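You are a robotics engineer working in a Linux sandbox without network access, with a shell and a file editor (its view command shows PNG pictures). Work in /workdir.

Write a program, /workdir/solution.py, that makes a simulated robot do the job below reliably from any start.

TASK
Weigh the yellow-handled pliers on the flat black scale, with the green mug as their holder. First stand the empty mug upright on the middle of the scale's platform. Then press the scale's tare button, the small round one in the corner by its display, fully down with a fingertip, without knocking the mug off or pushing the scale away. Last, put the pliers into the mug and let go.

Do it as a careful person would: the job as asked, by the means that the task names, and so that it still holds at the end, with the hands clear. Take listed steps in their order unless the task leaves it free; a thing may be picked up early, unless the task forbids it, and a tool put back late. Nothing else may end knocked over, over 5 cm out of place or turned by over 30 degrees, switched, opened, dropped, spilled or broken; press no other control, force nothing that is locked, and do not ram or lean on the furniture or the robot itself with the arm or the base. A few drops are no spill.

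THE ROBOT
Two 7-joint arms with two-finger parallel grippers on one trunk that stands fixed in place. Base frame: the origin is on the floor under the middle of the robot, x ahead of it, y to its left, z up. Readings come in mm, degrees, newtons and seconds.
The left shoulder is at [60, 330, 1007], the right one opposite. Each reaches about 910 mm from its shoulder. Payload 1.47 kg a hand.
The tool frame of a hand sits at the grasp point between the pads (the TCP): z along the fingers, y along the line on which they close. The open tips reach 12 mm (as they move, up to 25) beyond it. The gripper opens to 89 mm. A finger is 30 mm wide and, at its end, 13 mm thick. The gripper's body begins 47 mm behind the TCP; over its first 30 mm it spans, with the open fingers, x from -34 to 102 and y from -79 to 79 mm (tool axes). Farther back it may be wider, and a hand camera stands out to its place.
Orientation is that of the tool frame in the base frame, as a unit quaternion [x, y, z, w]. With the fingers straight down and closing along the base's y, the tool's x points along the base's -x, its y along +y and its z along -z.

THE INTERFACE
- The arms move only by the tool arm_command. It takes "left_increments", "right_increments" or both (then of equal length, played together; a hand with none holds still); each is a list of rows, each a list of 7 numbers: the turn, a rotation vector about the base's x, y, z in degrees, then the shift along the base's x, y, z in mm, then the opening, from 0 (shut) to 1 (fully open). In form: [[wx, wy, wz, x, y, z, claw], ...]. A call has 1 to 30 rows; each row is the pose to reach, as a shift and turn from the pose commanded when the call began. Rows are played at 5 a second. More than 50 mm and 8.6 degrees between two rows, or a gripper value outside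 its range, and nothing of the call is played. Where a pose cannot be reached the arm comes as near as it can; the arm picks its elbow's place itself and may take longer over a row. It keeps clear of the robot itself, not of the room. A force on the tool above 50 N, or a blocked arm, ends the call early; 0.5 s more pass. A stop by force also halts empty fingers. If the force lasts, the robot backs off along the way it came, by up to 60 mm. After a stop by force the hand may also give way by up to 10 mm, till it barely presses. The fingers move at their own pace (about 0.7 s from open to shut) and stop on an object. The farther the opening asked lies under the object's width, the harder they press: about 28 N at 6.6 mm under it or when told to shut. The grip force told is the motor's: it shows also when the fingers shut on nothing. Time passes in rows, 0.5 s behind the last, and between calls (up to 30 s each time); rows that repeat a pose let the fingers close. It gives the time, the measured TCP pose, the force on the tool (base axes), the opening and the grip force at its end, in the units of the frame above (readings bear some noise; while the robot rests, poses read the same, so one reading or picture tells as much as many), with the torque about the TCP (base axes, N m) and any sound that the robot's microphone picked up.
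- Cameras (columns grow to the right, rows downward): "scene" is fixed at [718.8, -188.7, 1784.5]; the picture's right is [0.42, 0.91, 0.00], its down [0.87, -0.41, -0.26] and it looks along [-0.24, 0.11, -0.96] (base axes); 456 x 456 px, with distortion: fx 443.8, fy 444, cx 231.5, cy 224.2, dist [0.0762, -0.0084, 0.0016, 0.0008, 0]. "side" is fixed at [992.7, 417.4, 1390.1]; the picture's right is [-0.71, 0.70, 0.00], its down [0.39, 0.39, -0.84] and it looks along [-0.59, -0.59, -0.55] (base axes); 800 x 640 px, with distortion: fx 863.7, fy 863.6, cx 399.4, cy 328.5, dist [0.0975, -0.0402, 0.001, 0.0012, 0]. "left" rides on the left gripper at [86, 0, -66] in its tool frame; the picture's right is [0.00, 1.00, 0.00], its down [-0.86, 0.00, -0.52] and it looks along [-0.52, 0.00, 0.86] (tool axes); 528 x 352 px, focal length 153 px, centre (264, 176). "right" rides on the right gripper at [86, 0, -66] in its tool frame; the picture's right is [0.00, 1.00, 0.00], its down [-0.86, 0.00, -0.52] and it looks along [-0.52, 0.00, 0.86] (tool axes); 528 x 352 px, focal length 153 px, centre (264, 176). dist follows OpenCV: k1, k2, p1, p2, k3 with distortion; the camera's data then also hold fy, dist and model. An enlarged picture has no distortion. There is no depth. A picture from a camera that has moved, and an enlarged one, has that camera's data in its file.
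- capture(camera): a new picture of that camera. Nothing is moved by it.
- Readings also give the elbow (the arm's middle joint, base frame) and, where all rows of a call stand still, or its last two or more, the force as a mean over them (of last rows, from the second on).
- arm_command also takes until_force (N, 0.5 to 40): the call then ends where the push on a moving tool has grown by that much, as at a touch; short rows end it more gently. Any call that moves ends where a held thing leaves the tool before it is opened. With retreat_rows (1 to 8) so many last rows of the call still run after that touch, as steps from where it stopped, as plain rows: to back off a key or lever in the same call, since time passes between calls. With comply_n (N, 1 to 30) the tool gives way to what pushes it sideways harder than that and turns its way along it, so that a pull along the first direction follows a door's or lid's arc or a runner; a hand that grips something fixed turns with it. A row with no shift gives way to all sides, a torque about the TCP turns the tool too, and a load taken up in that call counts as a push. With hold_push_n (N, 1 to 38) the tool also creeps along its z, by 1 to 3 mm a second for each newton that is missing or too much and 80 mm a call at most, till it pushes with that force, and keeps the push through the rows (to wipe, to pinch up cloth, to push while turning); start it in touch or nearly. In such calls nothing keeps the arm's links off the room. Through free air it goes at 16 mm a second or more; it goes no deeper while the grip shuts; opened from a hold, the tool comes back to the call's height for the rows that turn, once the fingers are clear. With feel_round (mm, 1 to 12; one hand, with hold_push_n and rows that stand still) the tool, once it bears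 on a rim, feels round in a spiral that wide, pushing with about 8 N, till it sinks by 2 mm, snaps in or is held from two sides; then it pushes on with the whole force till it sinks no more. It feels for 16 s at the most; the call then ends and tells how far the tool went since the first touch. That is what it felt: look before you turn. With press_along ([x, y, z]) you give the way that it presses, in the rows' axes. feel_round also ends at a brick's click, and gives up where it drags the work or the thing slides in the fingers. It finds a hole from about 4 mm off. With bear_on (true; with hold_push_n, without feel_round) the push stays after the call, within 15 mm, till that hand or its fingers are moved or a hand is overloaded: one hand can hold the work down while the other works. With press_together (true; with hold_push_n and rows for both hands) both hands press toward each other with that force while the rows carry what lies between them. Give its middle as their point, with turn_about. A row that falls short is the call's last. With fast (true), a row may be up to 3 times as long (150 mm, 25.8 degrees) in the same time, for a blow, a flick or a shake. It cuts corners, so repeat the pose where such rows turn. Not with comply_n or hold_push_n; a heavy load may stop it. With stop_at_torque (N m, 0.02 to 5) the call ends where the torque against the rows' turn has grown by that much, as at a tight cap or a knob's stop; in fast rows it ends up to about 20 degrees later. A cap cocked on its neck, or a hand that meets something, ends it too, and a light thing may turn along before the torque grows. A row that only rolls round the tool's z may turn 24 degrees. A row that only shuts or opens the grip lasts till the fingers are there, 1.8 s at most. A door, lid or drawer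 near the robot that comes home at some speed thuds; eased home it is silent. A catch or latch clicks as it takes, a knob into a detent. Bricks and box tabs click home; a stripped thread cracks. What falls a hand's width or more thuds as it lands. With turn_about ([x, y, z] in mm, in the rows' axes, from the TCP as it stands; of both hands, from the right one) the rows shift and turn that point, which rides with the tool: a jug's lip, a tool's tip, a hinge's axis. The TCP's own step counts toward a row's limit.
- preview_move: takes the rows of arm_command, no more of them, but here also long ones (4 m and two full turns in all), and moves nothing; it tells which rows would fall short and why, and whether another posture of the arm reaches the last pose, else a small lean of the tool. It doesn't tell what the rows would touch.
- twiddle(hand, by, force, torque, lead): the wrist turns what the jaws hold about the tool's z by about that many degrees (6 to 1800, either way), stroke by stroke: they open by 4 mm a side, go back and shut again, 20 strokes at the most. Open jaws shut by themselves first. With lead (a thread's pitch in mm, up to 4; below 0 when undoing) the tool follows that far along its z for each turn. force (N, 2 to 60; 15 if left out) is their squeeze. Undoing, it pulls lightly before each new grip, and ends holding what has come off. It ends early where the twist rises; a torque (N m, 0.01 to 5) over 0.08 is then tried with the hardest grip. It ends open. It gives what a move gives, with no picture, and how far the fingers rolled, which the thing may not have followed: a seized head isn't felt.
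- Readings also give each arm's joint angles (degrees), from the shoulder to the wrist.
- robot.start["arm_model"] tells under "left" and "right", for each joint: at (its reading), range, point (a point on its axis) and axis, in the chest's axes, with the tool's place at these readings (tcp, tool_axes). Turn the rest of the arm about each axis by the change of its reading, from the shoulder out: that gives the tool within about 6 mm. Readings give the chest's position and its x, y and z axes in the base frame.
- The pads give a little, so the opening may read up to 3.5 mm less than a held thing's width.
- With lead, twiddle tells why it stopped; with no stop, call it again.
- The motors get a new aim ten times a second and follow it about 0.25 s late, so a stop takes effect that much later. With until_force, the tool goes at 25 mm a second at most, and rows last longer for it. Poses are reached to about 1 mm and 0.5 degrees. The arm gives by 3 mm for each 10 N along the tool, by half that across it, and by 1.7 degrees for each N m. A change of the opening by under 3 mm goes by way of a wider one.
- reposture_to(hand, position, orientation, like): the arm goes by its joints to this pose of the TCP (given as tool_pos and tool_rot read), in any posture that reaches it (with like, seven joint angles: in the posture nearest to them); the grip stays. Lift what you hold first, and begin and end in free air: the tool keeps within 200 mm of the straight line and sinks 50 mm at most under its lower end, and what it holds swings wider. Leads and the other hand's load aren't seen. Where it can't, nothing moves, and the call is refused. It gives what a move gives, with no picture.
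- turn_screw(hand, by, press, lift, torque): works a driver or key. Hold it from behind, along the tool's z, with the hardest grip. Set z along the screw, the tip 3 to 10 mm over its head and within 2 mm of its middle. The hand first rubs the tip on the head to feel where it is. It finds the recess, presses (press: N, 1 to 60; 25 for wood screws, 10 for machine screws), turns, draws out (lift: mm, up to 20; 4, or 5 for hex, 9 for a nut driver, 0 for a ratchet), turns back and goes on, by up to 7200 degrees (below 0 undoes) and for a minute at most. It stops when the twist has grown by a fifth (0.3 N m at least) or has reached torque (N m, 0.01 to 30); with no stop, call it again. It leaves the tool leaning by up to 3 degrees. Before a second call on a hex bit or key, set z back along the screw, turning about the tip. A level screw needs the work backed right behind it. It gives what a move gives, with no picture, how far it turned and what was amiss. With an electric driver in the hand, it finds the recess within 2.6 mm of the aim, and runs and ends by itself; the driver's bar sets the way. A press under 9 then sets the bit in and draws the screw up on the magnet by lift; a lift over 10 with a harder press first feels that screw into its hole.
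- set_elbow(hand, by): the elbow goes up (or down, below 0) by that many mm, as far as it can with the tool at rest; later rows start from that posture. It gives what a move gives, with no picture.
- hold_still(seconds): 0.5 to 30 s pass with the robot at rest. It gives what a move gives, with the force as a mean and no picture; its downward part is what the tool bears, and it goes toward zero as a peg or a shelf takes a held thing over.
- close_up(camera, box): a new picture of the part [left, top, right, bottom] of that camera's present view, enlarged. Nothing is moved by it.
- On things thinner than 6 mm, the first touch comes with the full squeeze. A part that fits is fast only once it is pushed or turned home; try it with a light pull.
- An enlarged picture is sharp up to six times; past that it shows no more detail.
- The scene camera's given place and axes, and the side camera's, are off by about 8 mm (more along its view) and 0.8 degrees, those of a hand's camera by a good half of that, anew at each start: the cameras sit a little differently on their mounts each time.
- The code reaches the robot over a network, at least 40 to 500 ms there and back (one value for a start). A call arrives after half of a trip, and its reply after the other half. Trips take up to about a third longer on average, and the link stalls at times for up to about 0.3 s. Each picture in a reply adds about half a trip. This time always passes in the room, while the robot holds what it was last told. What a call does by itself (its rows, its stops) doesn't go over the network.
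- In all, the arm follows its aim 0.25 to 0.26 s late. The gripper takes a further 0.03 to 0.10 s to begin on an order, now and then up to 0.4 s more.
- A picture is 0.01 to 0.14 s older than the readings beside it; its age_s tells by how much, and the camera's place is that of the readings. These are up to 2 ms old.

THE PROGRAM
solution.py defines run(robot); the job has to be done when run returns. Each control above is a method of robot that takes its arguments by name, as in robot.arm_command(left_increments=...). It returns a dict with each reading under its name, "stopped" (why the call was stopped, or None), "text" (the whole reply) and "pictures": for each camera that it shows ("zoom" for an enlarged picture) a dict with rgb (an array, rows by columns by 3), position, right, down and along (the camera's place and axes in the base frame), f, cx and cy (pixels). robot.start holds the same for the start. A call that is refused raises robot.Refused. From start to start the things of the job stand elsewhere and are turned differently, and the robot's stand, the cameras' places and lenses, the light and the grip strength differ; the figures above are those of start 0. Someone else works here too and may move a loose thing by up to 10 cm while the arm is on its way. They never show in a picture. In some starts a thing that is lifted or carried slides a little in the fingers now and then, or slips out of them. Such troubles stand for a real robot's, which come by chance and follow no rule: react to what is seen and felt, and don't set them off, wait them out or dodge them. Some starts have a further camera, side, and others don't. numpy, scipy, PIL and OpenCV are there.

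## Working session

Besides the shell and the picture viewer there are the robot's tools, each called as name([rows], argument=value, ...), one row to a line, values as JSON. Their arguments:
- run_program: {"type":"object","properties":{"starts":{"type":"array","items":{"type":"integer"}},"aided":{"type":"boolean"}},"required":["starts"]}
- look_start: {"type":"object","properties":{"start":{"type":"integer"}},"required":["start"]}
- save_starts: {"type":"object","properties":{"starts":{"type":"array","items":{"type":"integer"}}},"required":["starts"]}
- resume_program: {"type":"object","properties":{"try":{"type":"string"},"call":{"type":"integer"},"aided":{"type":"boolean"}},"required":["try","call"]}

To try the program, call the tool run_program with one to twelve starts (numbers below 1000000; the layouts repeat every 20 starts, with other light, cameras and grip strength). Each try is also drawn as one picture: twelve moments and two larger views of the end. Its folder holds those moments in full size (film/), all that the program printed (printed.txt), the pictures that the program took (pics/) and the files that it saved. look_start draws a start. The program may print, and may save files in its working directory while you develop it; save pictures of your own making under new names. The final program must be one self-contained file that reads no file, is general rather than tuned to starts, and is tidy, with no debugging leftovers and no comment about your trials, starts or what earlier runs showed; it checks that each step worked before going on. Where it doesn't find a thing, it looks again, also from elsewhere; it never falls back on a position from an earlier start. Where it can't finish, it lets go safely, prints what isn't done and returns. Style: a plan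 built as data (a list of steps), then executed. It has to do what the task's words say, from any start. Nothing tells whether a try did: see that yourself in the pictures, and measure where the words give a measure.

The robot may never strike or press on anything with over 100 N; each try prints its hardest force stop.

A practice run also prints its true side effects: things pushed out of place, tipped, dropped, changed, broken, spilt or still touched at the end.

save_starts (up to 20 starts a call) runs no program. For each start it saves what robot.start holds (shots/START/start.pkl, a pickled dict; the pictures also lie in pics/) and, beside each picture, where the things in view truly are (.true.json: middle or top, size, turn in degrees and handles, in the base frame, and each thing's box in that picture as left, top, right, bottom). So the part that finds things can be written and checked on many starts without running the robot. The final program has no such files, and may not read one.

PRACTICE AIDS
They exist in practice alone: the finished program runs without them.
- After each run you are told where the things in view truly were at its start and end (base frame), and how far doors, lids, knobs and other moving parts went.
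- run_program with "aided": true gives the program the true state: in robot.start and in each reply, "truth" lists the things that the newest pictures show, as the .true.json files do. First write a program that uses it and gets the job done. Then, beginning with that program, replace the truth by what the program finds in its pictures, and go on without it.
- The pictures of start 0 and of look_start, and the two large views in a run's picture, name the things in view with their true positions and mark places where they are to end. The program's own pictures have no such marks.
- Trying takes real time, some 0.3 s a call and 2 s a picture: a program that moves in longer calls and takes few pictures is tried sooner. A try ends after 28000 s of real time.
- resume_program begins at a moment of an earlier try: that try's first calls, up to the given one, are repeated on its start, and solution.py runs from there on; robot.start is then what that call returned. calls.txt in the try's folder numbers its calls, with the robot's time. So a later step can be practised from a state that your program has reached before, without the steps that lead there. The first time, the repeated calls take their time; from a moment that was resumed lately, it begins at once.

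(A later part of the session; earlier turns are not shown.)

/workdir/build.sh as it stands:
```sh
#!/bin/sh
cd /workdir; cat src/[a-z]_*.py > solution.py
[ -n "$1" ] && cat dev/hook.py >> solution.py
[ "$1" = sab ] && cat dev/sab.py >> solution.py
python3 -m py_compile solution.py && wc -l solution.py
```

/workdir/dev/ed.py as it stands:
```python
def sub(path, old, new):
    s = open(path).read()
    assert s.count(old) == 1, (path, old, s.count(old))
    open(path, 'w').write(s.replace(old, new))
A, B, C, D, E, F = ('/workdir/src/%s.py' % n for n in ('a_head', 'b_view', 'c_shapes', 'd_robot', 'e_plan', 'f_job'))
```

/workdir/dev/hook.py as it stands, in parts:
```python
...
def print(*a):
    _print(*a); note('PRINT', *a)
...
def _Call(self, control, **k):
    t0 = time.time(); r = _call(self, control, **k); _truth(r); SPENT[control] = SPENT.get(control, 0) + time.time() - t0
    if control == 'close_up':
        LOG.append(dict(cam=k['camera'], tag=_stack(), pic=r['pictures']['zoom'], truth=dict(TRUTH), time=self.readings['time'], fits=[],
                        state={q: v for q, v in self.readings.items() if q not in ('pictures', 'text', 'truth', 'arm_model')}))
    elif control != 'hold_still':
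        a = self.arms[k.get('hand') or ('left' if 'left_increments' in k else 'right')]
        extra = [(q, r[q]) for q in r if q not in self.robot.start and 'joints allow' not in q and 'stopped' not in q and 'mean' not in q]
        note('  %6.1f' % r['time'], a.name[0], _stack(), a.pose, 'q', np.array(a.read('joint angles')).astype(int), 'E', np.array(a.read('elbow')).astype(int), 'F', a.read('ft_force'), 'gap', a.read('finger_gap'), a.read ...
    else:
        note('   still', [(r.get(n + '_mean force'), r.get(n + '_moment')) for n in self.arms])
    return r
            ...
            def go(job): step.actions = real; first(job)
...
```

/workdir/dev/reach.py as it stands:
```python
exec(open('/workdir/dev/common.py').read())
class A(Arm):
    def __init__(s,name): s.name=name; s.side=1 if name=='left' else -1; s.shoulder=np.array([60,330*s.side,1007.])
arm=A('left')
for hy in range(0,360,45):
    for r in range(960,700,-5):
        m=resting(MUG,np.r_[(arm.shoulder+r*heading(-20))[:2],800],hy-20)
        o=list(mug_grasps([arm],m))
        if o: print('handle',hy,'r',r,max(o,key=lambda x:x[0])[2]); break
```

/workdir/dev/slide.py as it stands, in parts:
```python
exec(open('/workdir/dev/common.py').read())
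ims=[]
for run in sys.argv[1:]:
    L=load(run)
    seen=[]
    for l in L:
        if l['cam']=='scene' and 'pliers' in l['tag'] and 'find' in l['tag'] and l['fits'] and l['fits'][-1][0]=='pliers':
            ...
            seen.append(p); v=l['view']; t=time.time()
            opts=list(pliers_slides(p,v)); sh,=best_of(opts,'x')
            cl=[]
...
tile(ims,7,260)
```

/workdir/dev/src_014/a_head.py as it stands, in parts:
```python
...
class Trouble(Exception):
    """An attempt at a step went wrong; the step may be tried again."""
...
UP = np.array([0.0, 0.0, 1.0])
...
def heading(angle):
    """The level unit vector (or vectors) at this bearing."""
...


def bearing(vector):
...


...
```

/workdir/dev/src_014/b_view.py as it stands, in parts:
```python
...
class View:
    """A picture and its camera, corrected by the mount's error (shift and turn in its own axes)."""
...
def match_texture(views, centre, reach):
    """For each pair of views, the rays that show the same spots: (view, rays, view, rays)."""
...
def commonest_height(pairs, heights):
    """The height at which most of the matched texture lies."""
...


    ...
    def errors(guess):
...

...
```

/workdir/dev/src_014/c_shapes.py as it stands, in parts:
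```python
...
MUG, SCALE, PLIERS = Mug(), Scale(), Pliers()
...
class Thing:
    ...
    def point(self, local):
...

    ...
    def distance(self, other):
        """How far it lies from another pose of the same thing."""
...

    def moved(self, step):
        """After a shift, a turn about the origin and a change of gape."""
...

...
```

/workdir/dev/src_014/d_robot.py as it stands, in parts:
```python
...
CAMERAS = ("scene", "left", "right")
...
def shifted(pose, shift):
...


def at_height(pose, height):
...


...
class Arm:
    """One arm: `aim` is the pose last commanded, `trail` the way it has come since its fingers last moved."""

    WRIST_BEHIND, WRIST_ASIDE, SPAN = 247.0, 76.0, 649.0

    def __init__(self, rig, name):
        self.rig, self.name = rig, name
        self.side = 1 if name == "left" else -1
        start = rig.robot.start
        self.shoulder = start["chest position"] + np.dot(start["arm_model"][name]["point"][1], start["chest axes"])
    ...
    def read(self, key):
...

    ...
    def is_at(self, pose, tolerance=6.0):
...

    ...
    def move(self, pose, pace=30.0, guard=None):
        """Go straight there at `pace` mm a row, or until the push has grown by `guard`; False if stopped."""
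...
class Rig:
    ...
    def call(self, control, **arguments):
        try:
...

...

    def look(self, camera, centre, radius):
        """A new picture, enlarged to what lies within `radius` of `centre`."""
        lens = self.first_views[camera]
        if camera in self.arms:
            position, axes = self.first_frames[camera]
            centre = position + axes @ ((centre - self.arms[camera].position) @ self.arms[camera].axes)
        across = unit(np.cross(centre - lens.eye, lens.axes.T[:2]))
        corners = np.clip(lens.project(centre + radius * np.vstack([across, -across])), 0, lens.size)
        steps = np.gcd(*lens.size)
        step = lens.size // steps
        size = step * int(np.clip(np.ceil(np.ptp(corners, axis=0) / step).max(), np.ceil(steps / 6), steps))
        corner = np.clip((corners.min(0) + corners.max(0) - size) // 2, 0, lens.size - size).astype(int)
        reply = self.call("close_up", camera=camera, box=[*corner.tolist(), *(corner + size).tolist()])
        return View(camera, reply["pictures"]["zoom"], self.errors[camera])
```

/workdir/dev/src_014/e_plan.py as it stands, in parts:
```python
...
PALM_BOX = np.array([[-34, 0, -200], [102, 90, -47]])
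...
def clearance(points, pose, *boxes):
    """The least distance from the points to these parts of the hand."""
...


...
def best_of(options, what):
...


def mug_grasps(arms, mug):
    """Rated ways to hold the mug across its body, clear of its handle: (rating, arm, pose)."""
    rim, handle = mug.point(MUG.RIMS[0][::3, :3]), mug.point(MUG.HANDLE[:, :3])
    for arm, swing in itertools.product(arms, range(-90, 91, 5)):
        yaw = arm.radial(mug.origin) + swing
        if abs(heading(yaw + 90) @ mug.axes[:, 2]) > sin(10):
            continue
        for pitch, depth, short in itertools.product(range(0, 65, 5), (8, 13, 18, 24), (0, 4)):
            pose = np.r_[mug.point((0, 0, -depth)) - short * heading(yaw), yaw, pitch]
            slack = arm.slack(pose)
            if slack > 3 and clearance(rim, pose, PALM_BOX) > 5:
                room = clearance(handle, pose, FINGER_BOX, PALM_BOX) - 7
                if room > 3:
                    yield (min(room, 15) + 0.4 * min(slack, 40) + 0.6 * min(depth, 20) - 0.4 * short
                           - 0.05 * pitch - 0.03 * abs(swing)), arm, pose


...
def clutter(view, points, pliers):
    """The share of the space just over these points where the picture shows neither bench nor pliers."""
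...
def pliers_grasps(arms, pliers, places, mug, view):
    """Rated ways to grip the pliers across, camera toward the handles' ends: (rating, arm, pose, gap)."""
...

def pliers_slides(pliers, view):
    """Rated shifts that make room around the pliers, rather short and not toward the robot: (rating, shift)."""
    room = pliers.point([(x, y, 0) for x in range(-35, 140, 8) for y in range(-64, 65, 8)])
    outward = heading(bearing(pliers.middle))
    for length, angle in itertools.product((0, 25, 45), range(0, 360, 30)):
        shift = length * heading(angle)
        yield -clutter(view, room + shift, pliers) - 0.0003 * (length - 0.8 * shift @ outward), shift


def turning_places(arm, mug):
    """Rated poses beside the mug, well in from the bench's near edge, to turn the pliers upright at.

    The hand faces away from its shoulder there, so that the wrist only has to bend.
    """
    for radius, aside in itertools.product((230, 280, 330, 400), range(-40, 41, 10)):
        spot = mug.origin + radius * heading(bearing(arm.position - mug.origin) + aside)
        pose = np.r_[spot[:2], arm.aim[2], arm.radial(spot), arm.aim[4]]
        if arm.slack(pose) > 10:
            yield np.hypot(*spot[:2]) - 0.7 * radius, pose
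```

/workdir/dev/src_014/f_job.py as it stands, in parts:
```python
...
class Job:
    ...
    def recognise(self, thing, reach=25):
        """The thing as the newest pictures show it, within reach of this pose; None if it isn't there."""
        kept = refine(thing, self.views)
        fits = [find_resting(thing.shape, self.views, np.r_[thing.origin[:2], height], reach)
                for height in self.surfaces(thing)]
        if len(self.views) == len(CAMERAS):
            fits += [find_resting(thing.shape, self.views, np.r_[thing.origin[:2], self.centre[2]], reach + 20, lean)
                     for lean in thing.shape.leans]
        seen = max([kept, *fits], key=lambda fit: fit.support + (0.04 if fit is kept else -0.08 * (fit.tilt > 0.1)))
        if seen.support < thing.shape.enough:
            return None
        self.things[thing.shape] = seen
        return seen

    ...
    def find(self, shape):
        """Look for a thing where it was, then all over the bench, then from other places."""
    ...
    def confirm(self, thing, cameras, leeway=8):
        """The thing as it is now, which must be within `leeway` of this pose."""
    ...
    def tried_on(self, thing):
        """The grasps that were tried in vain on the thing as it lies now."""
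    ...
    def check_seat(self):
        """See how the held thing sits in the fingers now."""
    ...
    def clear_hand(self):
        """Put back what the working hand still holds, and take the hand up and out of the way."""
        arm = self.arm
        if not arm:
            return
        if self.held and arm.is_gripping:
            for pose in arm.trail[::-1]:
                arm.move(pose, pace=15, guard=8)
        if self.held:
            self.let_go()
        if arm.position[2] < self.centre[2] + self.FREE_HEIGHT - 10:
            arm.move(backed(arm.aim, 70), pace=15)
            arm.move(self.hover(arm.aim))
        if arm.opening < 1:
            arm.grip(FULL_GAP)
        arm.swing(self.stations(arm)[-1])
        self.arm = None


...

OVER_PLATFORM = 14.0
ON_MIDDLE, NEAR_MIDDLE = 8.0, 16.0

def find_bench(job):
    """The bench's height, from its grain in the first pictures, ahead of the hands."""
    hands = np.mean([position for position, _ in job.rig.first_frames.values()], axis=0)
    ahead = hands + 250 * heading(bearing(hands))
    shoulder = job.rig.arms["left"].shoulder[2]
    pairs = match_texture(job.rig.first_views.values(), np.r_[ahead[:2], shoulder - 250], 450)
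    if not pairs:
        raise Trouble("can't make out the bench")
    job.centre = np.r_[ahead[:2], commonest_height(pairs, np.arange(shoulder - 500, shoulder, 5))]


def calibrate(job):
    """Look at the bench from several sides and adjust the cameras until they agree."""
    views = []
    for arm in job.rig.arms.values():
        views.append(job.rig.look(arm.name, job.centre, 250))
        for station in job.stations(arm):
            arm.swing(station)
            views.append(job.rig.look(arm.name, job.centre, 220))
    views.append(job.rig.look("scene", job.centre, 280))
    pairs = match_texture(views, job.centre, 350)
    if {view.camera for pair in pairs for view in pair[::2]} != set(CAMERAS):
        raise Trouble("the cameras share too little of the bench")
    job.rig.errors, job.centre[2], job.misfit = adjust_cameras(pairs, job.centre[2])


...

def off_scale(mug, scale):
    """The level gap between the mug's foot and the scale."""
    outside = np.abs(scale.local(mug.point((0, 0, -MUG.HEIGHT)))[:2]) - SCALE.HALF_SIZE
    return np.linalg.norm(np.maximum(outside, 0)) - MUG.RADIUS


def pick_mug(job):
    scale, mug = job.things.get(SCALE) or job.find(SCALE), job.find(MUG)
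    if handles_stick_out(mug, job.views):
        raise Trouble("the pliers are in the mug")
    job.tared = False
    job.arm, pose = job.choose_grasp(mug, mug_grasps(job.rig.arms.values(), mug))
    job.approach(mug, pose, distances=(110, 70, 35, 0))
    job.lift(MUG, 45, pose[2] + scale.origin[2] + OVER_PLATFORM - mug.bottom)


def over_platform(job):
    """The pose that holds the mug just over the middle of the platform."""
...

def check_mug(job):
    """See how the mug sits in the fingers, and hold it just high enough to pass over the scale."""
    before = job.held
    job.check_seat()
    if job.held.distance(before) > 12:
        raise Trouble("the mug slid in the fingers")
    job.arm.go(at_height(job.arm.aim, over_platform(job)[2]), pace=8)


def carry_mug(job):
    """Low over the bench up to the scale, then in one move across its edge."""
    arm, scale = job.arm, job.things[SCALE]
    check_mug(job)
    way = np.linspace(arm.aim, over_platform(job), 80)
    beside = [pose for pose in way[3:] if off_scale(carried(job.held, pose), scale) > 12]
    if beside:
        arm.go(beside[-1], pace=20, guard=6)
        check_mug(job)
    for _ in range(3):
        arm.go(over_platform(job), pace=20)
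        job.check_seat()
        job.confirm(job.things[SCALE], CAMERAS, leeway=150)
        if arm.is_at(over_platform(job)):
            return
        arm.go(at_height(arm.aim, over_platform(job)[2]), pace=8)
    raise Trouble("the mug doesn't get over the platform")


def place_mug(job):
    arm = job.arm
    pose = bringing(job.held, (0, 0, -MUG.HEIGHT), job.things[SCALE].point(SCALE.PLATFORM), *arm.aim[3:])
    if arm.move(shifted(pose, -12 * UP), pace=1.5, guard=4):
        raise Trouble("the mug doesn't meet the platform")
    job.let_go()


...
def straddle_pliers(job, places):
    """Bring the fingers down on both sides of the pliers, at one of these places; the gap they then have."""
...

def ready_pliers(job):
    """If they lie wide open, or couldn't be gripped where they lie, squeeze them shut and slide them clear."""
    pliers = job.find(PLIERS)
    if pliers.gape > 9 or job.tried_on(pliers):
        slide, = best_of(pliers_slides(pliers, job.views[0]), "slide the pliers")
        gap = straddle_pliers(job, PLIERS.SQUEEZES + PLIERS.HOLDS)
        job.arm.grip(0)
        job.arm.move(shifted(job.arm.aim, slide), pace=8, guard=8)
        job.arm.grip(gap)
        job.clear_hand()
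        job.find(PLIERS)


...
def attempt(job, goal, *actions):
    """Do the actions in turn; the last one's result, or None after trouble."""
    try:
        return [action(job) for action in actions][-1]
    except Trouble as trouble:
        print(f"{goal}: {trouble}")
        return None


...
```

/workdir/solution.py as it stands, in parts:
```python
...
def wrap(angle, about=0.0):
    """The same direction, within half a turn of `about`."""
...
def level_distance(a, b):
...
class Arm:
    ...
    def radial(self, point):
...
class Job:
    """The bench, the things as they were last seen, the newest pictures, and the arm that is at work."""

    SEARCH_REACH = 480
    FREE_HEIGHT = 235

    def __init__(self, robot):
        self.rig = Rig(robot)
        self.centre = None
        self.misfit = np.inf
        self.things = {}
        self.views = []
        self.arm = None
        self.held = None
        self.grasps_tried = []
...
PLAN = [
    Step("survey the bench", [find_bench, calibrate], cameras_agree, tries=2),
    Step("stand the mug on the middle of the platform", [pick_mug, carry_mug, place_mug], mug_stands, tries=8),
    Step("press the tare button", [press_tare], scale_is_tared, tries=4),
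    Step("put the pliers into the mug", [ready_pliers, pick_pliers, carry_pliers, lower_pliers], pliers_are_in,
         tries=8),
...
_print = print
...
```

```bash
cd /workdir; cat > /tmp/e4.py <<'EOF'
exec(open('/workdir/dev/ed.py').read())
def cut(path, start, end, new):
    s = open(path).read(); a, b = s.index(start), s.index(end)
    open(path, 'w').write(s[:a] + new + s[b:])

sub(F, "(0.04 if fit is kept else -0.08 * (fit.tilt > 0.1))", "(0.03 if fit is kept else -0.11 * (fit.tilt > 0.1))")
sub(F, "OVER_PLATFORM = 14.0", "OVER_PLATFORM = 30.0")
cut(F, "def off_scale(mug, scale):", "def pick_mug(job):", "")
cut(F, "def check_mug(job):", "def place_mug(job):", '''def carry_mug(job):
    """Bring it over the platform, seeing before and after how it sits in the fingers."""
    arm, gripped = job.arm, job.held
    job.check_seat()
    if job.held.distance(gripped) > 12:
        raise Trouble("the mug slid in the fingers")
    for _ in range(3):
        pose = over_platform(job)
        arm.go(at_height(arm.aim, pose[2]), pace=8)
        arm.go(pose, pace=20)
        arm.way_back = [shifted(pose, -(OVER_PLATFORM + 12) * UP)]
        job.check_seat()
        job.confirm(job.things[SCALE], CAMERAS, leeway=150)
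        if arm.is_at(over_platform(job)):
            return
    raise Trouble("the mug doesn't get over the platform")


''')
sub(F, '''    if arm.move(shifted(pose, -12 * UP), pace=1.5, guard=4):''', '''    if arm.move(shifted(pose, 8 * UP), pace=5, guard=4) and arm.move(shifted(pose, -12 * UP), pace=1.5, guard=4):''')
for p in (D, F):
    s = open(p).read().replace('.trail', '.way_back'); open(p, 'w').write(s)
sub(D, '"""One arm: `aim` is the pose last commanded, `trail` the way it has come since its fingers last moved."""',
       '"""One arm: `aim` is the pose last commanded; `way_back` leads to where its load can be set down."""')
sub(D, "self.way_back.append(self.aim)", "self.way_back.insert(0, self.aim)")
sub(F, "for pose in arm.way_back[::-1]:", "for pose in list(arm.way_back):")
sub(F, '"""Put back what the working hand still holds,', '"""Set down what the working hand still holds,')

sub(E, "itertools.product(range(0, 65, 5), (8, 13, 18, 24), (0, 4)):", "itertools.product(range(0, 71, 5), (8, 13, 18, 24), (0, 4, 8, 11)):")
sub(E, "if slack > 3 and clearance(rim, pose, PALM_BOX) > 5:", "if slack > 0 and clearance(rim, pose, PALM_BOX) > 5:")
sub(E, "+ 0.6 * min(depth, 20) - 0.4 * short\n", "+ 0.6 * min(depth, 20) - 0.12 * short ** 2\n")

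cut(E, "def pliers_slides(", "def turning_places(", '''def pliers_slides(arms, pliers, view):
    """Rated shifts that make room around the pliers and bring them within easy reach: (rating, shift)."""
    room = pliers.point([(x, y, 0) for x in range(-35, 140, 8) for y in range(-64, 65, 8)])
    for length, angle in itertools.product((0, 25, 50, 80), range(0, 360, 30)):
        shift = length * heading(angle)
        slack = max(arm.slack(np.r_[pliers.middle + shift, 0, 0]) for arm in arms)
        yield 0.1 * min(slack, 60) - 0.03 * length - 100 * clutter(view, room + shift, pliers), shift


''')
cut(F, "def ready_pliers(job):", "        gap = straddle_pliers(job, PLIERS.SQUEEZES", '''def ready_pliers(job):
    """If they can't be held by their handles as they lie, squeeze them shut and slide them to a better place."""
    arms, pliers = job.rig.arms.values(), job.find(PLIERS)
    holds = pliers_grasps(arms, pliers, PLIERS.HOLDS, job.things[MUG], job.views[0])
    if pliers.gape > 9 or not any(holds) or job.tried_on(pliers):
        slide, = best_of(pliers_slides(arms, pliers, job.views[0]), "slide the pliers")
''')
cut(F, "def find_bench(job):", "def calibrate(job):", '''def find_bench(job):
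    """The bench's height, from its grain ahead of the hands; if it doesn't show, they look farther out."""
    arms = job.rig.arms.values()
    hands, shoulders = np.mean([(arm.position, arm.shoulder) for arm in arms], axis=0)
    ahead = np.r_[(hands + 250 * heading(bearing(hands)))[:2], shoulders[2] - 250]
    for _ in range(3):
        pairs = match_texture([job.rig.capture(camera) for camera in CAMERAS], ahead, 450)
        if pairs:
            job.centre = np.r_[ahead[:2], commonest_height(pairs, ahead[2] + np.arange(-250, 250, 5))]
            return
        for arm in arms:
            arm.go(arm.aim + [0, 0, 0, 0, 15])
    raise Trouble("can't make out the bench")


''')
sub(D, '''    def look(self, camera, centre, radius):''', '''    def capture(self, camera):
        return View(camera, self.call("capture", camera=camera)["pictures"][camera], self.errors[camera])

    def look(self, camera, centre, radius):''')
sub(F, '''    except Trouble as trouble:
        print(f"{goal}: {trouble}")''', '''    except (Trouble, np.linalg.LinAlgError, cv2.error) as trouble:
        print(f"{goal}: {trouble}")''')
sub('/workdir/dev/hook.py', "elif control != 'hold_still':", "elif control == 'capture': pass\n    elif control != 'hold_still':")
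sub('/workdir/dev/slide.py', "pliers_slides(p,v)", "pliers_slides(ARMS,p,v)")
sub('/workdir/dev/slide.py', "ims=[]", """ims=[]
class A(Arm):
    def __init__(s,name): s.name=name; s.side=1 if name=='left' else -1; s.shoulder=np.array([60,330*s.side,1007.])
ARMS=[A('left'),A('right')]""")
EOF
python3 /tmp/e4.py && ./build.sh dev && python3 dev/reach.py && python3 dev/slide.py 013_start45 013_start46 009_start15 009_start18 009_start11 009_start23 015_start5{2,3,4,5,6,7,8,9} 015_start60 014_start102 | cut -c1-150
```

```text
1299 solution.py
handle 0 r 910 [904.8  22.5 887.  -20.   65. ]
handle 45 r 910 [904.8  22.5 887.  -20.   65. ]
handle 90 r 905 [899.4  20.5 887.    0.   70. ]
handle 135 r 905 [901.4  26.8 887.  -35.   60. ]
handle 180 r 900 [896.2  27.7 887.  -30.   55. ]
handle 225 r 905 [899.5  21.4 887.   -5.   60. ]
handle 270 r 905 [902.   27.5 887.  -40.   70. ]
handle 315 r 910 [904.8  22.5 887.  -20.   65. ]
013_start45 [ 527.3 -306.3  808.3] g1 slide [0. 0. 0.] -5.198 -> -5.198 0.00 0.00 0.00 0.00 0.00 0.00 0.00 0.00 0.1s
013_start45 [ 549.1 -255.6  808.3] g1 slide [ -0. -80.   0.] 5.230 -> -3.511 0.22 0.34 0.10 0.38 0.02 0.24 0.26 0.02 0.1s
013_start46 [ 485.2 -214.9  807.9] g1 slide [43.3 25.   0. ] 8.260 -> -3.698 0.01 0.00 0.09 0.00 0.20 0.07 0.01 0.40 0.1s
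013_start46 [ 475.5 -193.6  807.9] g29 slide [50.  0.  0.] 7.993 -> -4.054 0.03 0.05 0.01 0.05 0.02 0.01 0.01 0.63 0.1s
013_start46 [ 468.2 -191.8  807.9] g1 slide [50.  0.  0.] 10.132 -> -4.143 0.00 0.00 0.00 0.00 0.00 0.05 0.00 0.74 0.1s
013_start46 [552.5 -96.  867.4] g0 slide [ 40.  -69.3   0. ] 8.973 -> -3.243 0.00 0.00 0.00 0.00 0.00 0.12 0.03 0.77 0.1s
009_start15 [ 481.3 -283.4  808.1] g1 slide [43.3 25.   0. ] 4.695 -> -4.411 0.12 0.05 0.17 0.01 0.17 0.00 0.00 0.33 0.1s
009_start18 [ 614.5 -224.2  807. ] g1 slide [ -0. -50.   0.] -1.633 -> -4.233 0.22 0.22 0.17 0.17 0.10 0.01 0.03 0.00 0.1s
009_start18 [ 591.  -324.3  807. ] g29 slide [12.5 21.7  0. ] -0.207 -> -4.804 0.01 0.00 0.03 0.01 0.07 0.30 0.28 0.00 0.1s
009_start11 [ 648.8 -214.9  808. ] g0 slide [-25.   0.   0.] 1.130 -> -4.091 0.16 0.15 0.17 0.17 0.18 0.15 0.17 0.00 0.1s
009_start23 [ 604.3 -289.9  807.2] g1 slide [ 12.5 -21.7   0. ] -4.039 -> -4.893 0.00 0.00 0.00 0.00 0.04 0.00 0.00 0.00 0.1s
009_start23 [ 589.9 -318.2  807.2] g29 slide [25.  0.  0.] -0.029 -> -4.715 0.01 0.01 0.09 0.00 0.21 0.06 0.03 0.00 0.1s
015_start52 [ 532.3 -268.4  807.6] g1 slide [0. 0. 0.] -5.643 -> -5.643 0.00 0.00 0.00 0.00 0.00 0.00 0.00 0.00 0.1s
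015_start52 [720.7 -97.3 807.6] g9 slide [ 0. 50.  0.] 10.259 -> 6.379 0.01 0.01 0.01 0.00 0.00 0.13 0.03 0.45 0.1s
015_start52 [757.8 -74.8 807.6] g0 slide [-40.   69.3   0. ] 10.761 -> 7.008 0.00 0.00 0.00 0.01 0.00 0.00 0.00 0.25 0.1s
015_start53 [637.9 191.3 807.6] g1 slide [21.7 12.5  0. ] -1.989 -> -5.161 0.00 0.00 0.01 0.00 0.11 0.00 0.00 0.00 0.1s
015_start53 [402.7 317.8 821.8] g20 slide [ -0. -50.   0.] 15.569 -> 3.967 0.48 0.49 0.48 0.50 0.49 0.47 0.50 0.03 0.1s
015_start54 [ 628.8 -289.9  808.1] g1 slide [0. 0. 0.] -5.465 -> -5.465 0.00 0.00 0.00 0.00 0.00 0.00 0.00 0.00 0.1s
015_start54 [ 631.6 -304.4  808.1] g1 slide [0. 0. 0.] -5.733 -> -5.733 0.00 0.00 0.00 0.00 0.00 0.01 0.01 0.00 0.1s
015_start54 [696.5  11.8 808.1] g1 slide [40.  69.3  0. ] 22.372 -> 1.451 0.50 0.50 0.48 0.50 0.46 0.50 0.50 0.29 0.1s
015_start55 [ 484.4 -283.2  808.2] g1 slide [43.3 25.   0. ] 5.497 -> -4.143 0.09 0.03 0.15 0.00 0.16 0.02 0.00 0.46 0.1s
015_start55 [ 571.7 -174.5  808.2] g1 slide [ -0. -80.   0.] 9.954 -> -2.976 0.00 0.00 0.00 0.02 0.02 0.39 0.27 0.32 0.1s
015_start56 [ 562.2 -347.7  807.9] g1 slide [-21.7  12.5   0. ] -3.950 -> -5.072 0.00 0.00 0.01 0.00 0.05 0.00 0.00 0.00 0.1s
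015_start56 [ 587.6 -199.9  847.3] g1 slide [-40.  -69.3   0. ] 8.082 -> -0.926 0.00 0.00 0.01 0.00 0.09 0.10 0.02 0.47 0.1s
015_start57 [ 598.9 -249.6  808. ] g1 slide [21.7 12.5  0. ] -4.039 -> -4.804 0.00 0.00 0.02 0.00 0.07 0.00 0.00 0.00 0.1s
015_start57 [504.5 -84.7 808. ] g2 slide [ 69.3 -40.    0. ] 11.201 -> 0.856 0.09 0.17 0.04 0.24 0.02 0.38 0.43 0.21 0.1s
015_start57 [521.  -96.9 838.8] g0 slide [ 69.3 -40.    0. ] 11.647 -> -0.659 0.05 0.10 0.03 0.17 0.01 0.39 0.42 0.24 0.1s
015_start57 [1085.7  494.7  864.8] g22 slide [-80.   0.   0.] 35.116 -> 29.619 0.00 0.00 0.00 0.00 0.00 0.00 0.00 0.00 0.1s
015_start58 [ 611.9 -222.8  808.9] g1 slide [-12.5 -21.7   0. ] -3.504 -> -4.626 0.05 0.06 0.03 0.03 0.00 0.00 0.00 0.00 0.1s
015_start58 [ 576.8 -206.4  808.9] g1 slide [ -0. -50.   0.] 0.239 -> -3.520 0.00 0.00 0.01 0.05 0.05 0.26 0.22 0.00 0.1s
015_start59 [ 664.5 -252.2  808.6] g1 slide [-25.  -43.3   0. ] -3.059 -> -4.233 0.01 0.01 0.02 0.00 0.03 0.00 0.00 0.04 0.1s
015_start59 [ 596.5 -173.3  808.6] g1 slide [ -0. -80.   0.] 11.558 -> -1.104 0.19 0.06 0.34 0.05 0.45 0.40 0.30 0.17 0.1s
015_start60 [ 604.4 -355.1  807.7] g1 slide [0. 0. 0.] -5.822 -> -5.822 0.00 0.00 0.00 0.00 0.00 0.00 0.00 0.00 0.1s
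015_start60 [670.6 -33.3 807.7] g1 slide [ 21.7 -12.5   0. ] 12.747 -> 5.915 0.02 0.03 0.01 0.08 0.00 0.07 0.12 0.68 0.1s
014_start102 [ 544.2 -263.9  807.7] g1 slide [0. 0. 0.] -5.554 -> -5.554 0.00 0.00 0.00 0.00 0.00 0.00 0.00 0.00 0.1s
014_start102 [ 522.5 -247.9  807.7] g28 slide [ 12.5 -21.7   0. ] 0.328 -> -4.448 0.27 0.31 0.24 0.34 0.20 0.07 0.18 0.01 0.1s
014_start102 [ 564.3 -269.8  807.7] g1 slide [0. 0. 0.] -5.554 -> -5.554 0.00 0.00 0.00 0.00 0.00 0.00 0.00 0.00 0.1s
```

View /workdir/dev/t.png

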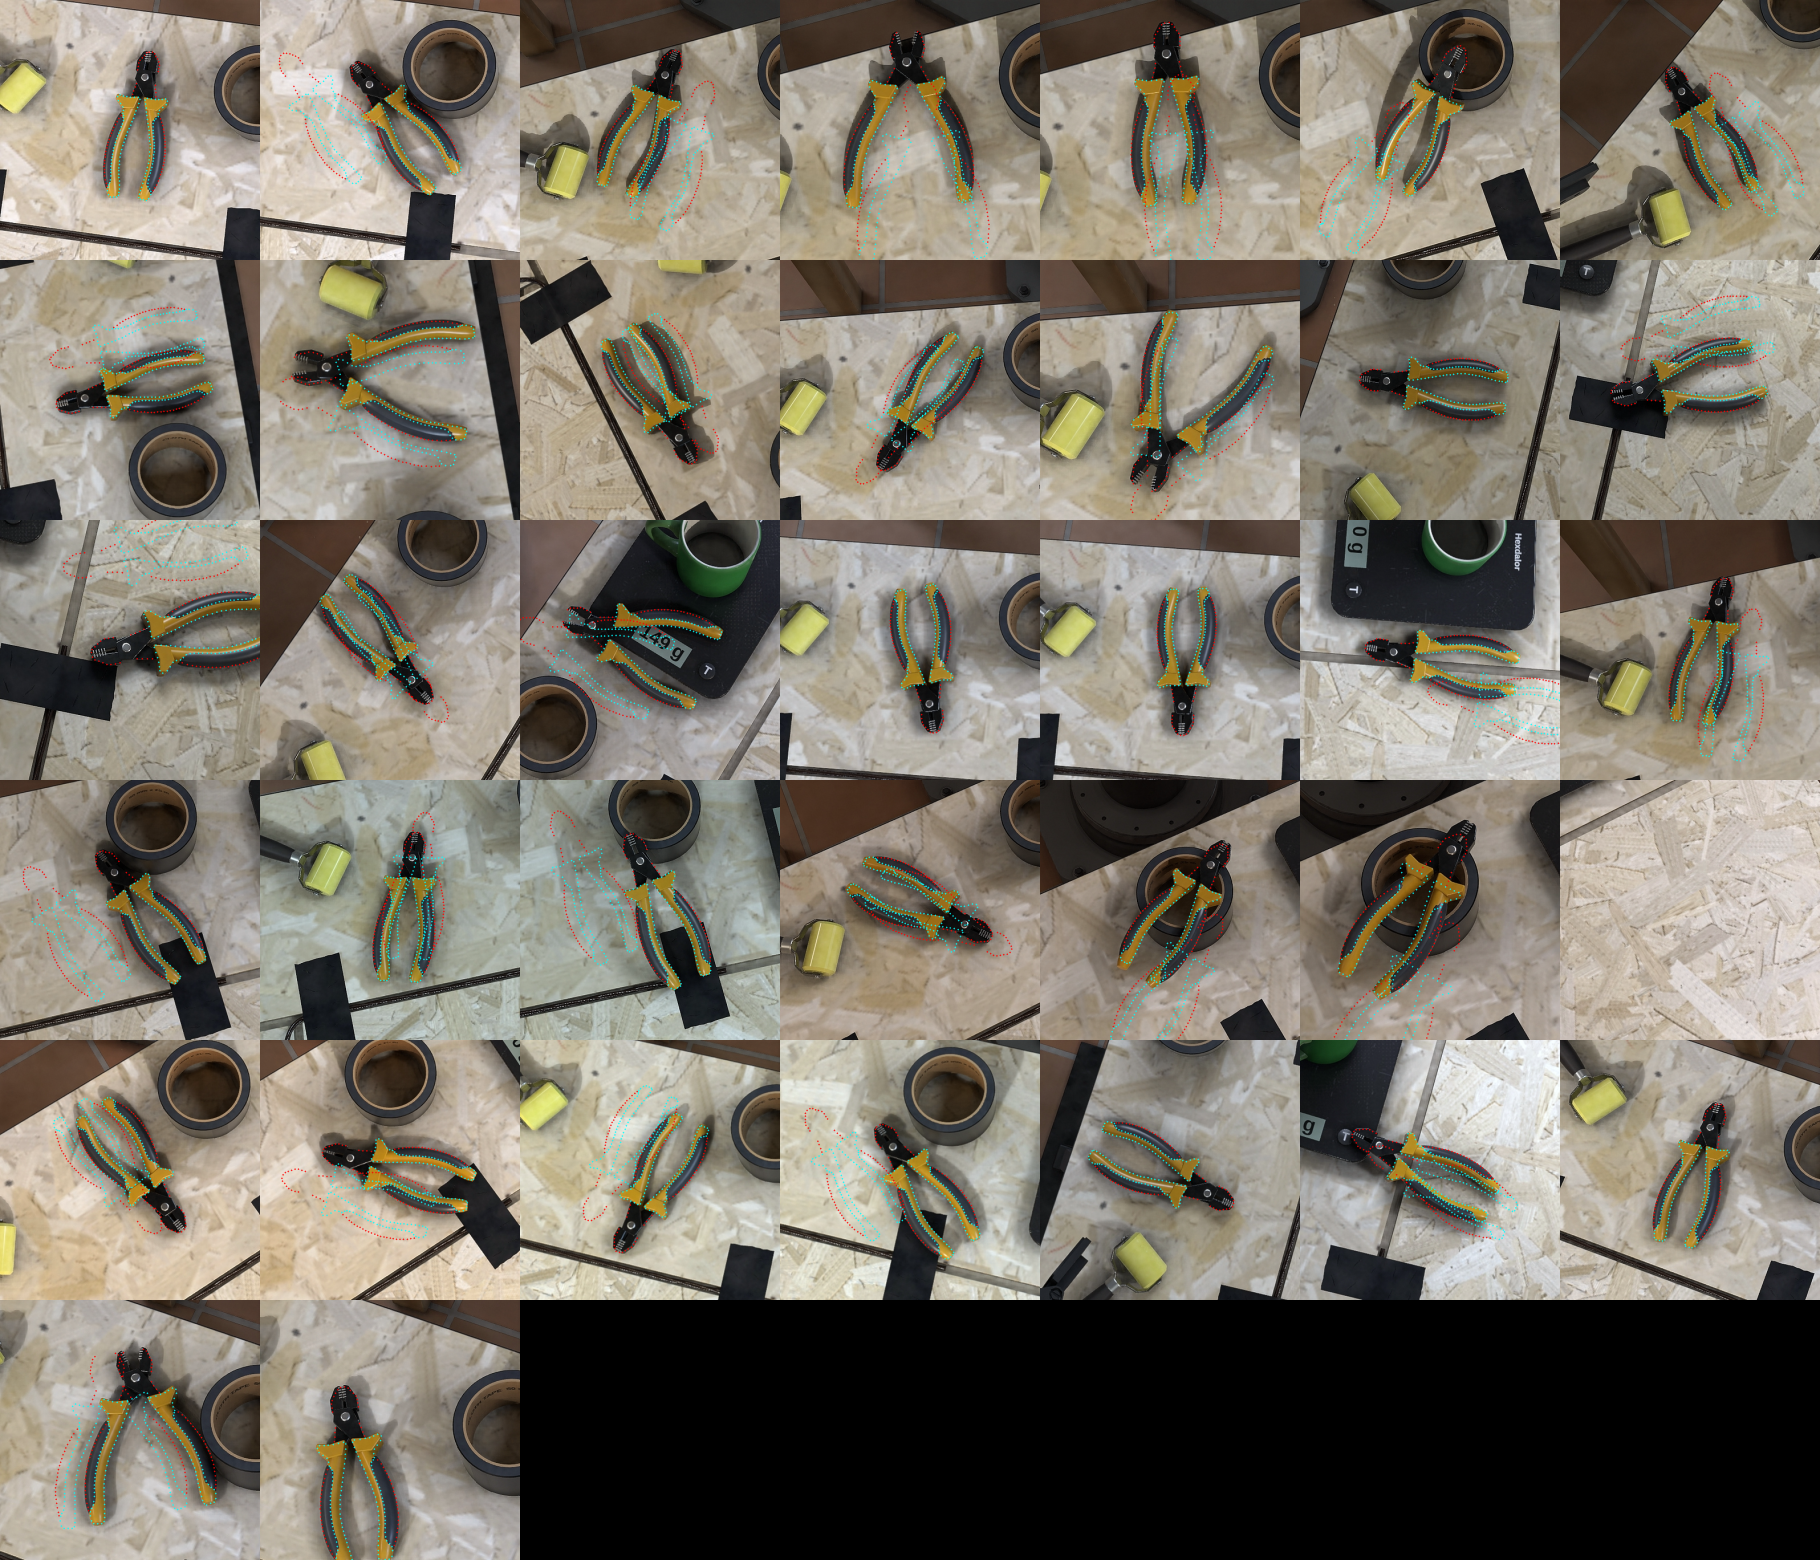

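```bash
cd /workdir; cat > /tmp/e5.py <<'EOF'
exec(open('/workdir/dev/ed.py').read())
sub(F, '''        seen = max([kept, *fits], key=lambda fit: fit.support + (0.03 if fit is kept else -0.11 * (fit.tilt > 0.1)))
        if seen.support < thing.shape.enough:
''', '''        fits = [kept] + [replace(fit, support=fit.support - self.DOUBT_OF_LEAN * (fit.tilt > 0.1)) for fit in fits]
        seen = max(fits, key=lambda fit: fit.support + self.TRUST_IN_LAST * (fit is kept))
        if seen.support < thing.shape.enough:
''')
sub(F, '''    FREE_HEIGHT = 235
''', '''    FREE_HEIGHT = 235
    DOUBT_OF_LEAN, TRUST_IN_LAST = 0.11, 0.03
''')
sub(F, '''        slide, = best_of(pliers_slides(arms, pliers, job.views[0]), "slide the pliers")
''', '''        slide, = best_of(pliers_slides(arms, pliers, job.rig.look("scene", pliers.middle, 200)), "slide the pliers")
''')
EOF
python3 /tmp/e5.py; cat > dev/far.py <<'EOF'

# ================================================================ FORCE THE LAST-RESORT GRASPS
_mg = mug_grasps
FORCED = []
def mug_grasps(arms, mug):
    options = list(_mg(arms, mug))
    if FORCED: return options
    short = np.random.default_rng().choice([8, 11]); FORCED.append(1)
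    hard = [(o[0] - 3 * abs(wrap(o[2][3] - o[1].radial(mug.origin))), *o[1:]) for o in options if o[2][4] >= 65 and abs(level_distance(o[2], mug.origin) - short) < 0.5]
    _print('FORCED', short, max(hard, key=lambda o: o[0])[2] if hard else None)
    return hard or options
del PLAN[2:]
EOF
./build.sh dev; cat dev/far.py >> solution.py; python3 -m py_compile solution.py
```

```text
1301 solution.py
```

run_program(starts=[66,67,62,69,74], aided=true)

```text
start 66: the program ran to its end; ended at 81 s after 62 calls; force stops 0; side effects: none; picture: runs/016_start66/film.png
truly, at the start (base frame, mm): mug middle [882.0, 44.0, 847.0], turned 69.0 degrees; kitchen scale pan top [580.0, 168.0, 818.0], turned 0.0 degrees; kitchen scale tare button middle [635.0, 64.0, 819.0], slid to -0.0 (shut 0.0, open 2.0); pliers middle [530.0, -240.0, 808.0], turned -37.0 degrees; duct tape roll middle [532.0, -74.0, 825.0], turned -52.0 degrees; pliers handle middle [524.0, -265.0, 809.0], turned to 0.0 degrees (shut 0.0, open 28.0)
truly, at the end (base frame, mm): mug middle [578.0, 187.0, 865.0], turned 95.0 degrees; kitchen scale pan top [580.0, 168.0, 818.0], turned 0.0 degrees; kitchen scale tare button middle [635.0, 64.0, 819.0], slid to -0.0 (shut 0.0, open 2.0); pliers middle [530.0, -240.0, 808.0], turned -37.0 degrees; roller wheel middle [558.0, -339.0, 816.0], turned to -0.2 degrees (shut 0.0, open 360.0); seam roller middle [519.0, -401.0, 812.0], turned -122.0 degrees; pliers handle middle [524.0, -265.0, 809.0], turned to 0.0 degrees (shut 0.0, open 28.0); tape release button middle [596.0, -482.0, 817.0], slid to -0.0 (shut 0.0, open 3.0); tape measure middle [573.0, -509.0, 817.0], turned -21.0 degrees; tape strip middle [699.0, -360.0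, 800.0], turned -86.0 degrees; measuring tape middle [610.0, -551.0, 817.0], slid to 44.0 (shut 0.0, open 50.0); duct tape roll middle [532.0, -74.0, 825.0], turned -52.0 degrees; kitchen scale middle [580.0, 150.0, 809.0], turned 0.0 degrees; pencil middle [325.0, -555.0, 804.0], turned -98.0 degrees; measuring tape middle [657.0, -569.0, 817.0], slid to 50.0 (shut 0.0, open 50.0); eraser middle [375.0, -630.0, 806.0], turned -65.0 degrees
truly, parts that move: kitchen scale tare button slides from 0 (shut) to 2 (open) mm: -0 at the start, -0 to -0 on the way, -0 at the end; pliers handle turns from 0 (shut) to 28 (open) degrees: 0 at the start, 0 to 0 on the way, 0 at the end; roller wheel turns from 0 (shut) to 360 (open) degrees: -0.2 at the start, -0.2 to -0.2 on the way, -0.2 at the end; tape release button slides from 0 (shut) to 3 (open) mm: -0 at the start, -0 to -0 on the way, -0 at the end; measuring tape slides from 0 (shut) to 50 (open) mm: 44 at the start, 44 to 50 on the way, 50 at the end
FORCED 11 [866.2  21.6 870.5  23.6  65. ]
Done.
t=80 pics=35 real=120

start 67: the program ran to its end; ended at 88 s after 66 calls; force stops 0; side effects: none; picture: runs/016_start67/film.png
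truly, at the start (base frame, mm): mug middle [886.0, 51.0, 847.0], turned -32.0 degrees; kitchen scale pan top [580.0, 168.0, 818.0], turned 0.0 degrees; kitchen scale tare button middle [635.0, 64.0, 819.0], slid to -0.0 (shut 0.0, open 2.0); pliers middle [581.0, -275.0, 808.0], turned 5.0 degrees; duct tape roll middle [532.0, -74.0, 825.0], turned -52.0 degrees; kitchen scale middle [580.0, 150.0, 809.0], turned 0.0 degrees; roller wheel middle [558.0, -339.0, 816.0], turned to -0.2 degrees (shut 0.0, open 360.0); pliers handle middle [594.0, -298.0, 809.0], turned to 0.0 degrees (shut 0.0, open 28.0)
truly, at the end (base frame, mm): mug middle [597.0, 160.0, 865.0], turned -7.0 degrees; kitchen scale pan top [580.0, 168.0, 818.0], turned 0.0 degrees; kitchen scale tare button middle [635.0, 64.0, 819.0], slid to -0.0 (shut 0.0, open 2.0); pliers middle [581.0, -275.0, 808.0], turned 5.0 degrees; roller wheel middle [558.0, -339.0, 816.0], turned to -0.2 degrees (shut 0.0, open 360.0); seam roller middle [519.0, -401.0, 812.0], turned -122.0 degrees; pliers handle middle [594.0, -298.0, 809.0], turned to 0.0 degrees (shut 0.0, open 28.0); tape release button middle [596.0, -482.0, 817.0], slid to -0.0 (shut 0.0, open 3.0); tape measure middle [573.0, -509.0, 817.0], turned -21.0 degrees; tape strip middle [699.0, -360.0, 800.0], turned -86.0 degrees; measuring tape middle [610.0, -551.0, 817.0], slid to 44.0 (shut 0.0, open 50.0); duct tape roll middle [532.0, -74.0, 825.0], turned -52.0 degrees; kitchen scale middle [580.0, 150.0, 809.0], turned 0.0 degrees; pencil middle [325.0, -555.0, 804.0], turned -98.0 degrees; measuring tape middle [657.0, -569.0, 817.0], slid to 50.0 (shut 0.0, open 50.0); eraser middle [375.0, -630.0, 806.0], turned -65.0 degrees
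truly, parts that move: kitchen scale tare button slides from 0 (shut) to 2 (open) mm: -0 at the start, -0 to -0 on the way, -0 at the end; roller wheel turns from 0 (shut) to 360 (open) degrees: -0.2 at the start, -0.2 to -0.2 on the way, -0.2 at the end; pliers handle turns from 0 (shut) to 28 (open) degrees: 0 at the start, 0 to 0 on the way, 0 at the end; tape release button slides from 0 (shut) to 3 (open) mm: -0 at the start, -0 to -0 on the way, -0 at the end; measuring tape slides from 0 (shut) to 50 (open) mm: 44 at the start, 44 to 50 on the way, 50 at the end
FORCED 8 [862.4  62.8 870.4 -18.4  65. ]
Done.
t=88 pics=35 real=129

start 62: the program ran to its end; ended at 84 s after 62 calls; force stops 0; side effects: none; picture: runs/016_start62/film.png
truly, at the start (base frame, mm): mug middle [853.0, 26.0, 847.0], turned 88.0 degrees; kitchen scale pan top [580.0, 118.0, 818.0], turned 0.0 degrees; kitchen scale tare button middle [635.0, 14.0, 819.0], slid to -0.0 (shut 0.0, open 2.0); pliers middle [594.0, -247.0, 808.0], turned 8.0 degrees; duct tape roll middle [532.0, -124.0, 825.0], turned -52.0 degrees; kitchen scale middle [580.0, 100.0, 809.0], turned 0.0 degrees
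truly, at the end (base frame, mm): mug middle [575.0, 136.0, 865.0], turned 106.0 degrees; kitchen scale pan top [580.0, 118.0, 818.0], turned 0.0 degrees; kitchen scale tare button middle [635.0, 14.0, 819.0], slid to -0.0 (shut 0.0, open 2.0); pliers middle [594.0, -247.0, 808.0], turned 8.0 degrees; roller wheel middle [558.0, -389.0, 816.0], turned to -0.2 degrees (shut 0.0, open 360.0); seam roller middle [519.0, -451.0, 812.0], turned -122.0 degrees; tape release button middle [596.0, -532.0, 817.0], slid to -0.0 (shut 0.0, open 3.0); pliers handle middle [607.0, -270.0, 809.0], turned to 0.0 degrees (shut 0.0, open 28.0); tape measure middle [573.0, -559.0, 817.0], turned -21.0 degrees; tape strip middle [699.0, -410.0, 800.0], turned -86.0 degrees; measuring tape middle [610.0, -601.0, 817.0], slid to 44.0 (shut 0.0, open 50.0); duct tape roll middle [532.0, -124.0, 825.0], turned -52.0 degrees; kitchen scale middle [580.0, 100.0, 809.0], turned 0.0 degrees; pencil middle [325.0, -605.0, 804.0], turned -98.0 degrees; measuring tape middle [657.0, -619.0, 817.0], slid to 50.0 (shut 0.0, open 50.0); eraser middle [375.0, -680.0, 806.0], turned -65.0 degrees
truly, parts that move: kitchen scale tare button slides from 0 (shut) to 2 (open) mm: -0 at the start, -0 to -0 on the way, -0 at the end; pliers handle turns from 0 (shut) to 28 (open) degrees: 0 at the start, 0 to 0 on the way, 0 at the end; roller wheel turns from 0 (shut) to 360 (open) degrees: -0.2 at the start, -0.2 to -0.2 on the way, -0.2 at the end; tape release button slides from 0 (shut) to 3 (open) mm: -0 at the start, -0 to -0 on the way, -0 at the end; measuring tape slides from 0 (shut) to 50 (open) mm: 44 at the start, 44 to 50 on the way, 50 at the end
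FORCED 8 [843.9   3.5 885.9  23.   70. ]
Done.
t=82 pics=35 real=112

start 69: the program ran to its end; ended at 154 s after 113 calls; force stops 0; side effects: none; picture: runs/016_start69/film.png
truly, at the start (base frame, mm): mug middle [847.0, 86.0, 847.0], turned -159.0 degrees; kitchen scale pan top [580.0, 168.0, 818.0], turned 0.0 degrees; kitchen scale tare button middle [635.0, 64.0, 819.0], slid to -0.0 (shut 0.0, open 2.0); pliers middle [570.0, -260.0, 808.0], turned 0.0 degrees; duct tape roll middle [532.0, -74.0, 825.0], turned -52.0 degrees; kitchen scale middle [580.0, 150.0, 809.0], turned 0.0 degrees; pliers handle middle [581.0, -284.0, 809.0], turned to 0.0 degrees (shut 0.0, open 28.0); roller wheel middle [558.0, -339.0, 816.0], turned to -0.2 degrees (shut 0.0, open 360.0)
truly, at the end (base frame, mm): mug middle [563.0, 161.0, 865.0], turned -167.0 degrees; kitchen scale pan top [580.0, 168.0, 818.0], turned 0.0 degrees; kitchen scale tare button middle [635.0, 64.0, 819.0], slid to -0.0 (shut 0.0, open 2.0); pliers middle [570.0, -260.0, 808.0], turned 0.0 degrees; roller wheel middle [558.0, -339.0, 816.0], turned to -0.2 degrees (shut 0.0, open 360.0); seam roller middle [519.0, -401.0, 812.0], turned -122.0 degrees; pliers handle middle [581.0, -284.0, 809.0], turned to 0.0 degrees (shut 0.0, open 28.0); tape release button middle [596.0, -482.0, 817.0], slid to -0.0 (shut 0.0, open 3.0); tape measure middle [573.0, -509.0, 817.0], turned -21.0 degrees; tape strip middle [699.0, -360.0, 800.0], turned -86.0 degrees; measuring tape middle [610.0, -551.0, 817.0], slid to 44.0 (shut 0.0, open 50.0); duct tape roll middle [532.0, -74.0, 825.0], turned -52.0 degrees; pencil middle [325.0, -555.0, 804.0], turned -98.0 degrees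; measuring tape middle [657.0, -569.0, 817.0], slid to 50.0 (shut 0.0, open 50.0); kitchen scale middle [580.0, 150.0, 809.0], turned 0.0 degrees; paint brush middle [260.0, -580.0, 808.0], turned 94.0 degrees
truly, parts that move: kitchen scale tare button slides from 0 (shut) to 2 (open) mm: -0 at the start, -0 to -0 on the way, -0 at the end; pliers handle turns from 0 (shut) to 28 (open) degrees: 0 at the start, 0 to 0 on the way, 0 at the end; roller wheel turns from 0 (shut) to 360 (open) degrees: -0.2 at the start, -0.2 to -0.2 on the way, -0.2 at the end; tape release button slides from 0 (shut) to 3 (open) mm: -0 at the start, -0 to -0 on the way, -0 at the end; measuring tape slides from 0 (shut) to 50 (open) mm: 44 at the start, 44 to 50 on the way, 50 at the end
FORCED 8 None
stand the mug on the middle of the platform: the left arm stopped: stopped in row 8 (left hand): the held thing left the tool; the commanded pose is now the measured one
stand the mug on the middle of the platform: the mug can't be seen at the expected place
Done.
t=153 pics=65 real=222

start 74: the program ran to its end; ended at 89 s after 62 calls; force stops 0; side effects: none; picture: runs/016_start74/film.png
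truly, at the start (base frame, mm): mug middle [868.0, -53.0, 847.0], turned -177.0 degrees; kitchen scale pan top [580.0, 68.0, 818.0], turned 0.0 degrees; kitchen scale tare button middle [635.0, -36.0, 819.0], slid to -0.0 (shut 0.0, open 2.0); pliers middle [581.0, -313.0, 808.0], turned -165.0 degrees; duct tape roll middle [532.0, -174.0, 825.0], turned -52.0 degrees; pliers handle middle [565.0, -293.0, 809.0], turned to 0.0 degrees (shut 0.0, open 28.0); roller wheel middle [558.0, -439.0, 816.0], turned to -0.2 degrees (shut 0.0, open 360.0)
truly, at the end (base frame, mm): mug middle [563.0, 66.0, 865.0], turned -174.0 degrees; kitchen scale pan top [580.0, 68.0, 818.0], turned 0.0 degrees; kitchen scale tare button middle [635.0, -36.0, 819.0], slid to -0.0 (shut 0.0, open 2.0); pliers middle [581.0, -313.0, 808.0], turned -165.0 degrees; roller wheel middle [558.0, -439.0, 816.0], turned to -0.2 degrees (shut 0.0, open 360.0); seam roller middle [519.0, -501.0, 812.0], turned -122.0 degrees; pliers handle middle [565.0, -293.0, 809.0], turned to 0.0 degrees (shut 0.0, open 28.0); tape release button middle [596.0, -582.0, 817.0], slid to -0.0 (shut 0.0, open 3.0); duct tape roll middle [532.0, -174.0, 825.0], turned -52.0 degrees; tape measure middle [573.0, -609.0, 817.0], turned -21.0 degrees; tape strip middle [699.0, -460.0, 800.0], turned -86.0 degrees; measuring tape middle [610.0, -651.0, 817.0], slid to 44.0 (shut 0.0, open 50.0); kitchen scale middle [580.0, 50.0, 809.0], turned 0.0 degrees; pencil middle [325.0, -655.0, 804.0], turned -98.0 degrees; measuring tape middle [657.0, -669.0, 817.0], slid to 50.0 (shut 0.0, open 50.0)
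truly, parts that move: kitchen scale tare button slides from 0 (shut) to 2 (open) mm: -0 at the start, -0 to -0 on the way, -0 at the end; pliers handle turns from 0 (shut) to 28 (open) degrees: 0 at the start, 0 to 0 on the way, 0 at the end; roller wheel turns from 0 (shut) to 360 (open) degrees: -0.2 at the start, -0.2 to -0.2 on the way, -0.2 at the end; tape release button slides from 0 (shut) to 3 (open) mm: -0 at the start, -0 to -0 on the way, -0 at the end; measuring tape slides from 0 (shut) to 50 (open) mm: 44 at the start, 44 to 50 on the way, 50 at the end
FORCED 11 None
Done.
t=88 pics=35 real=126
```

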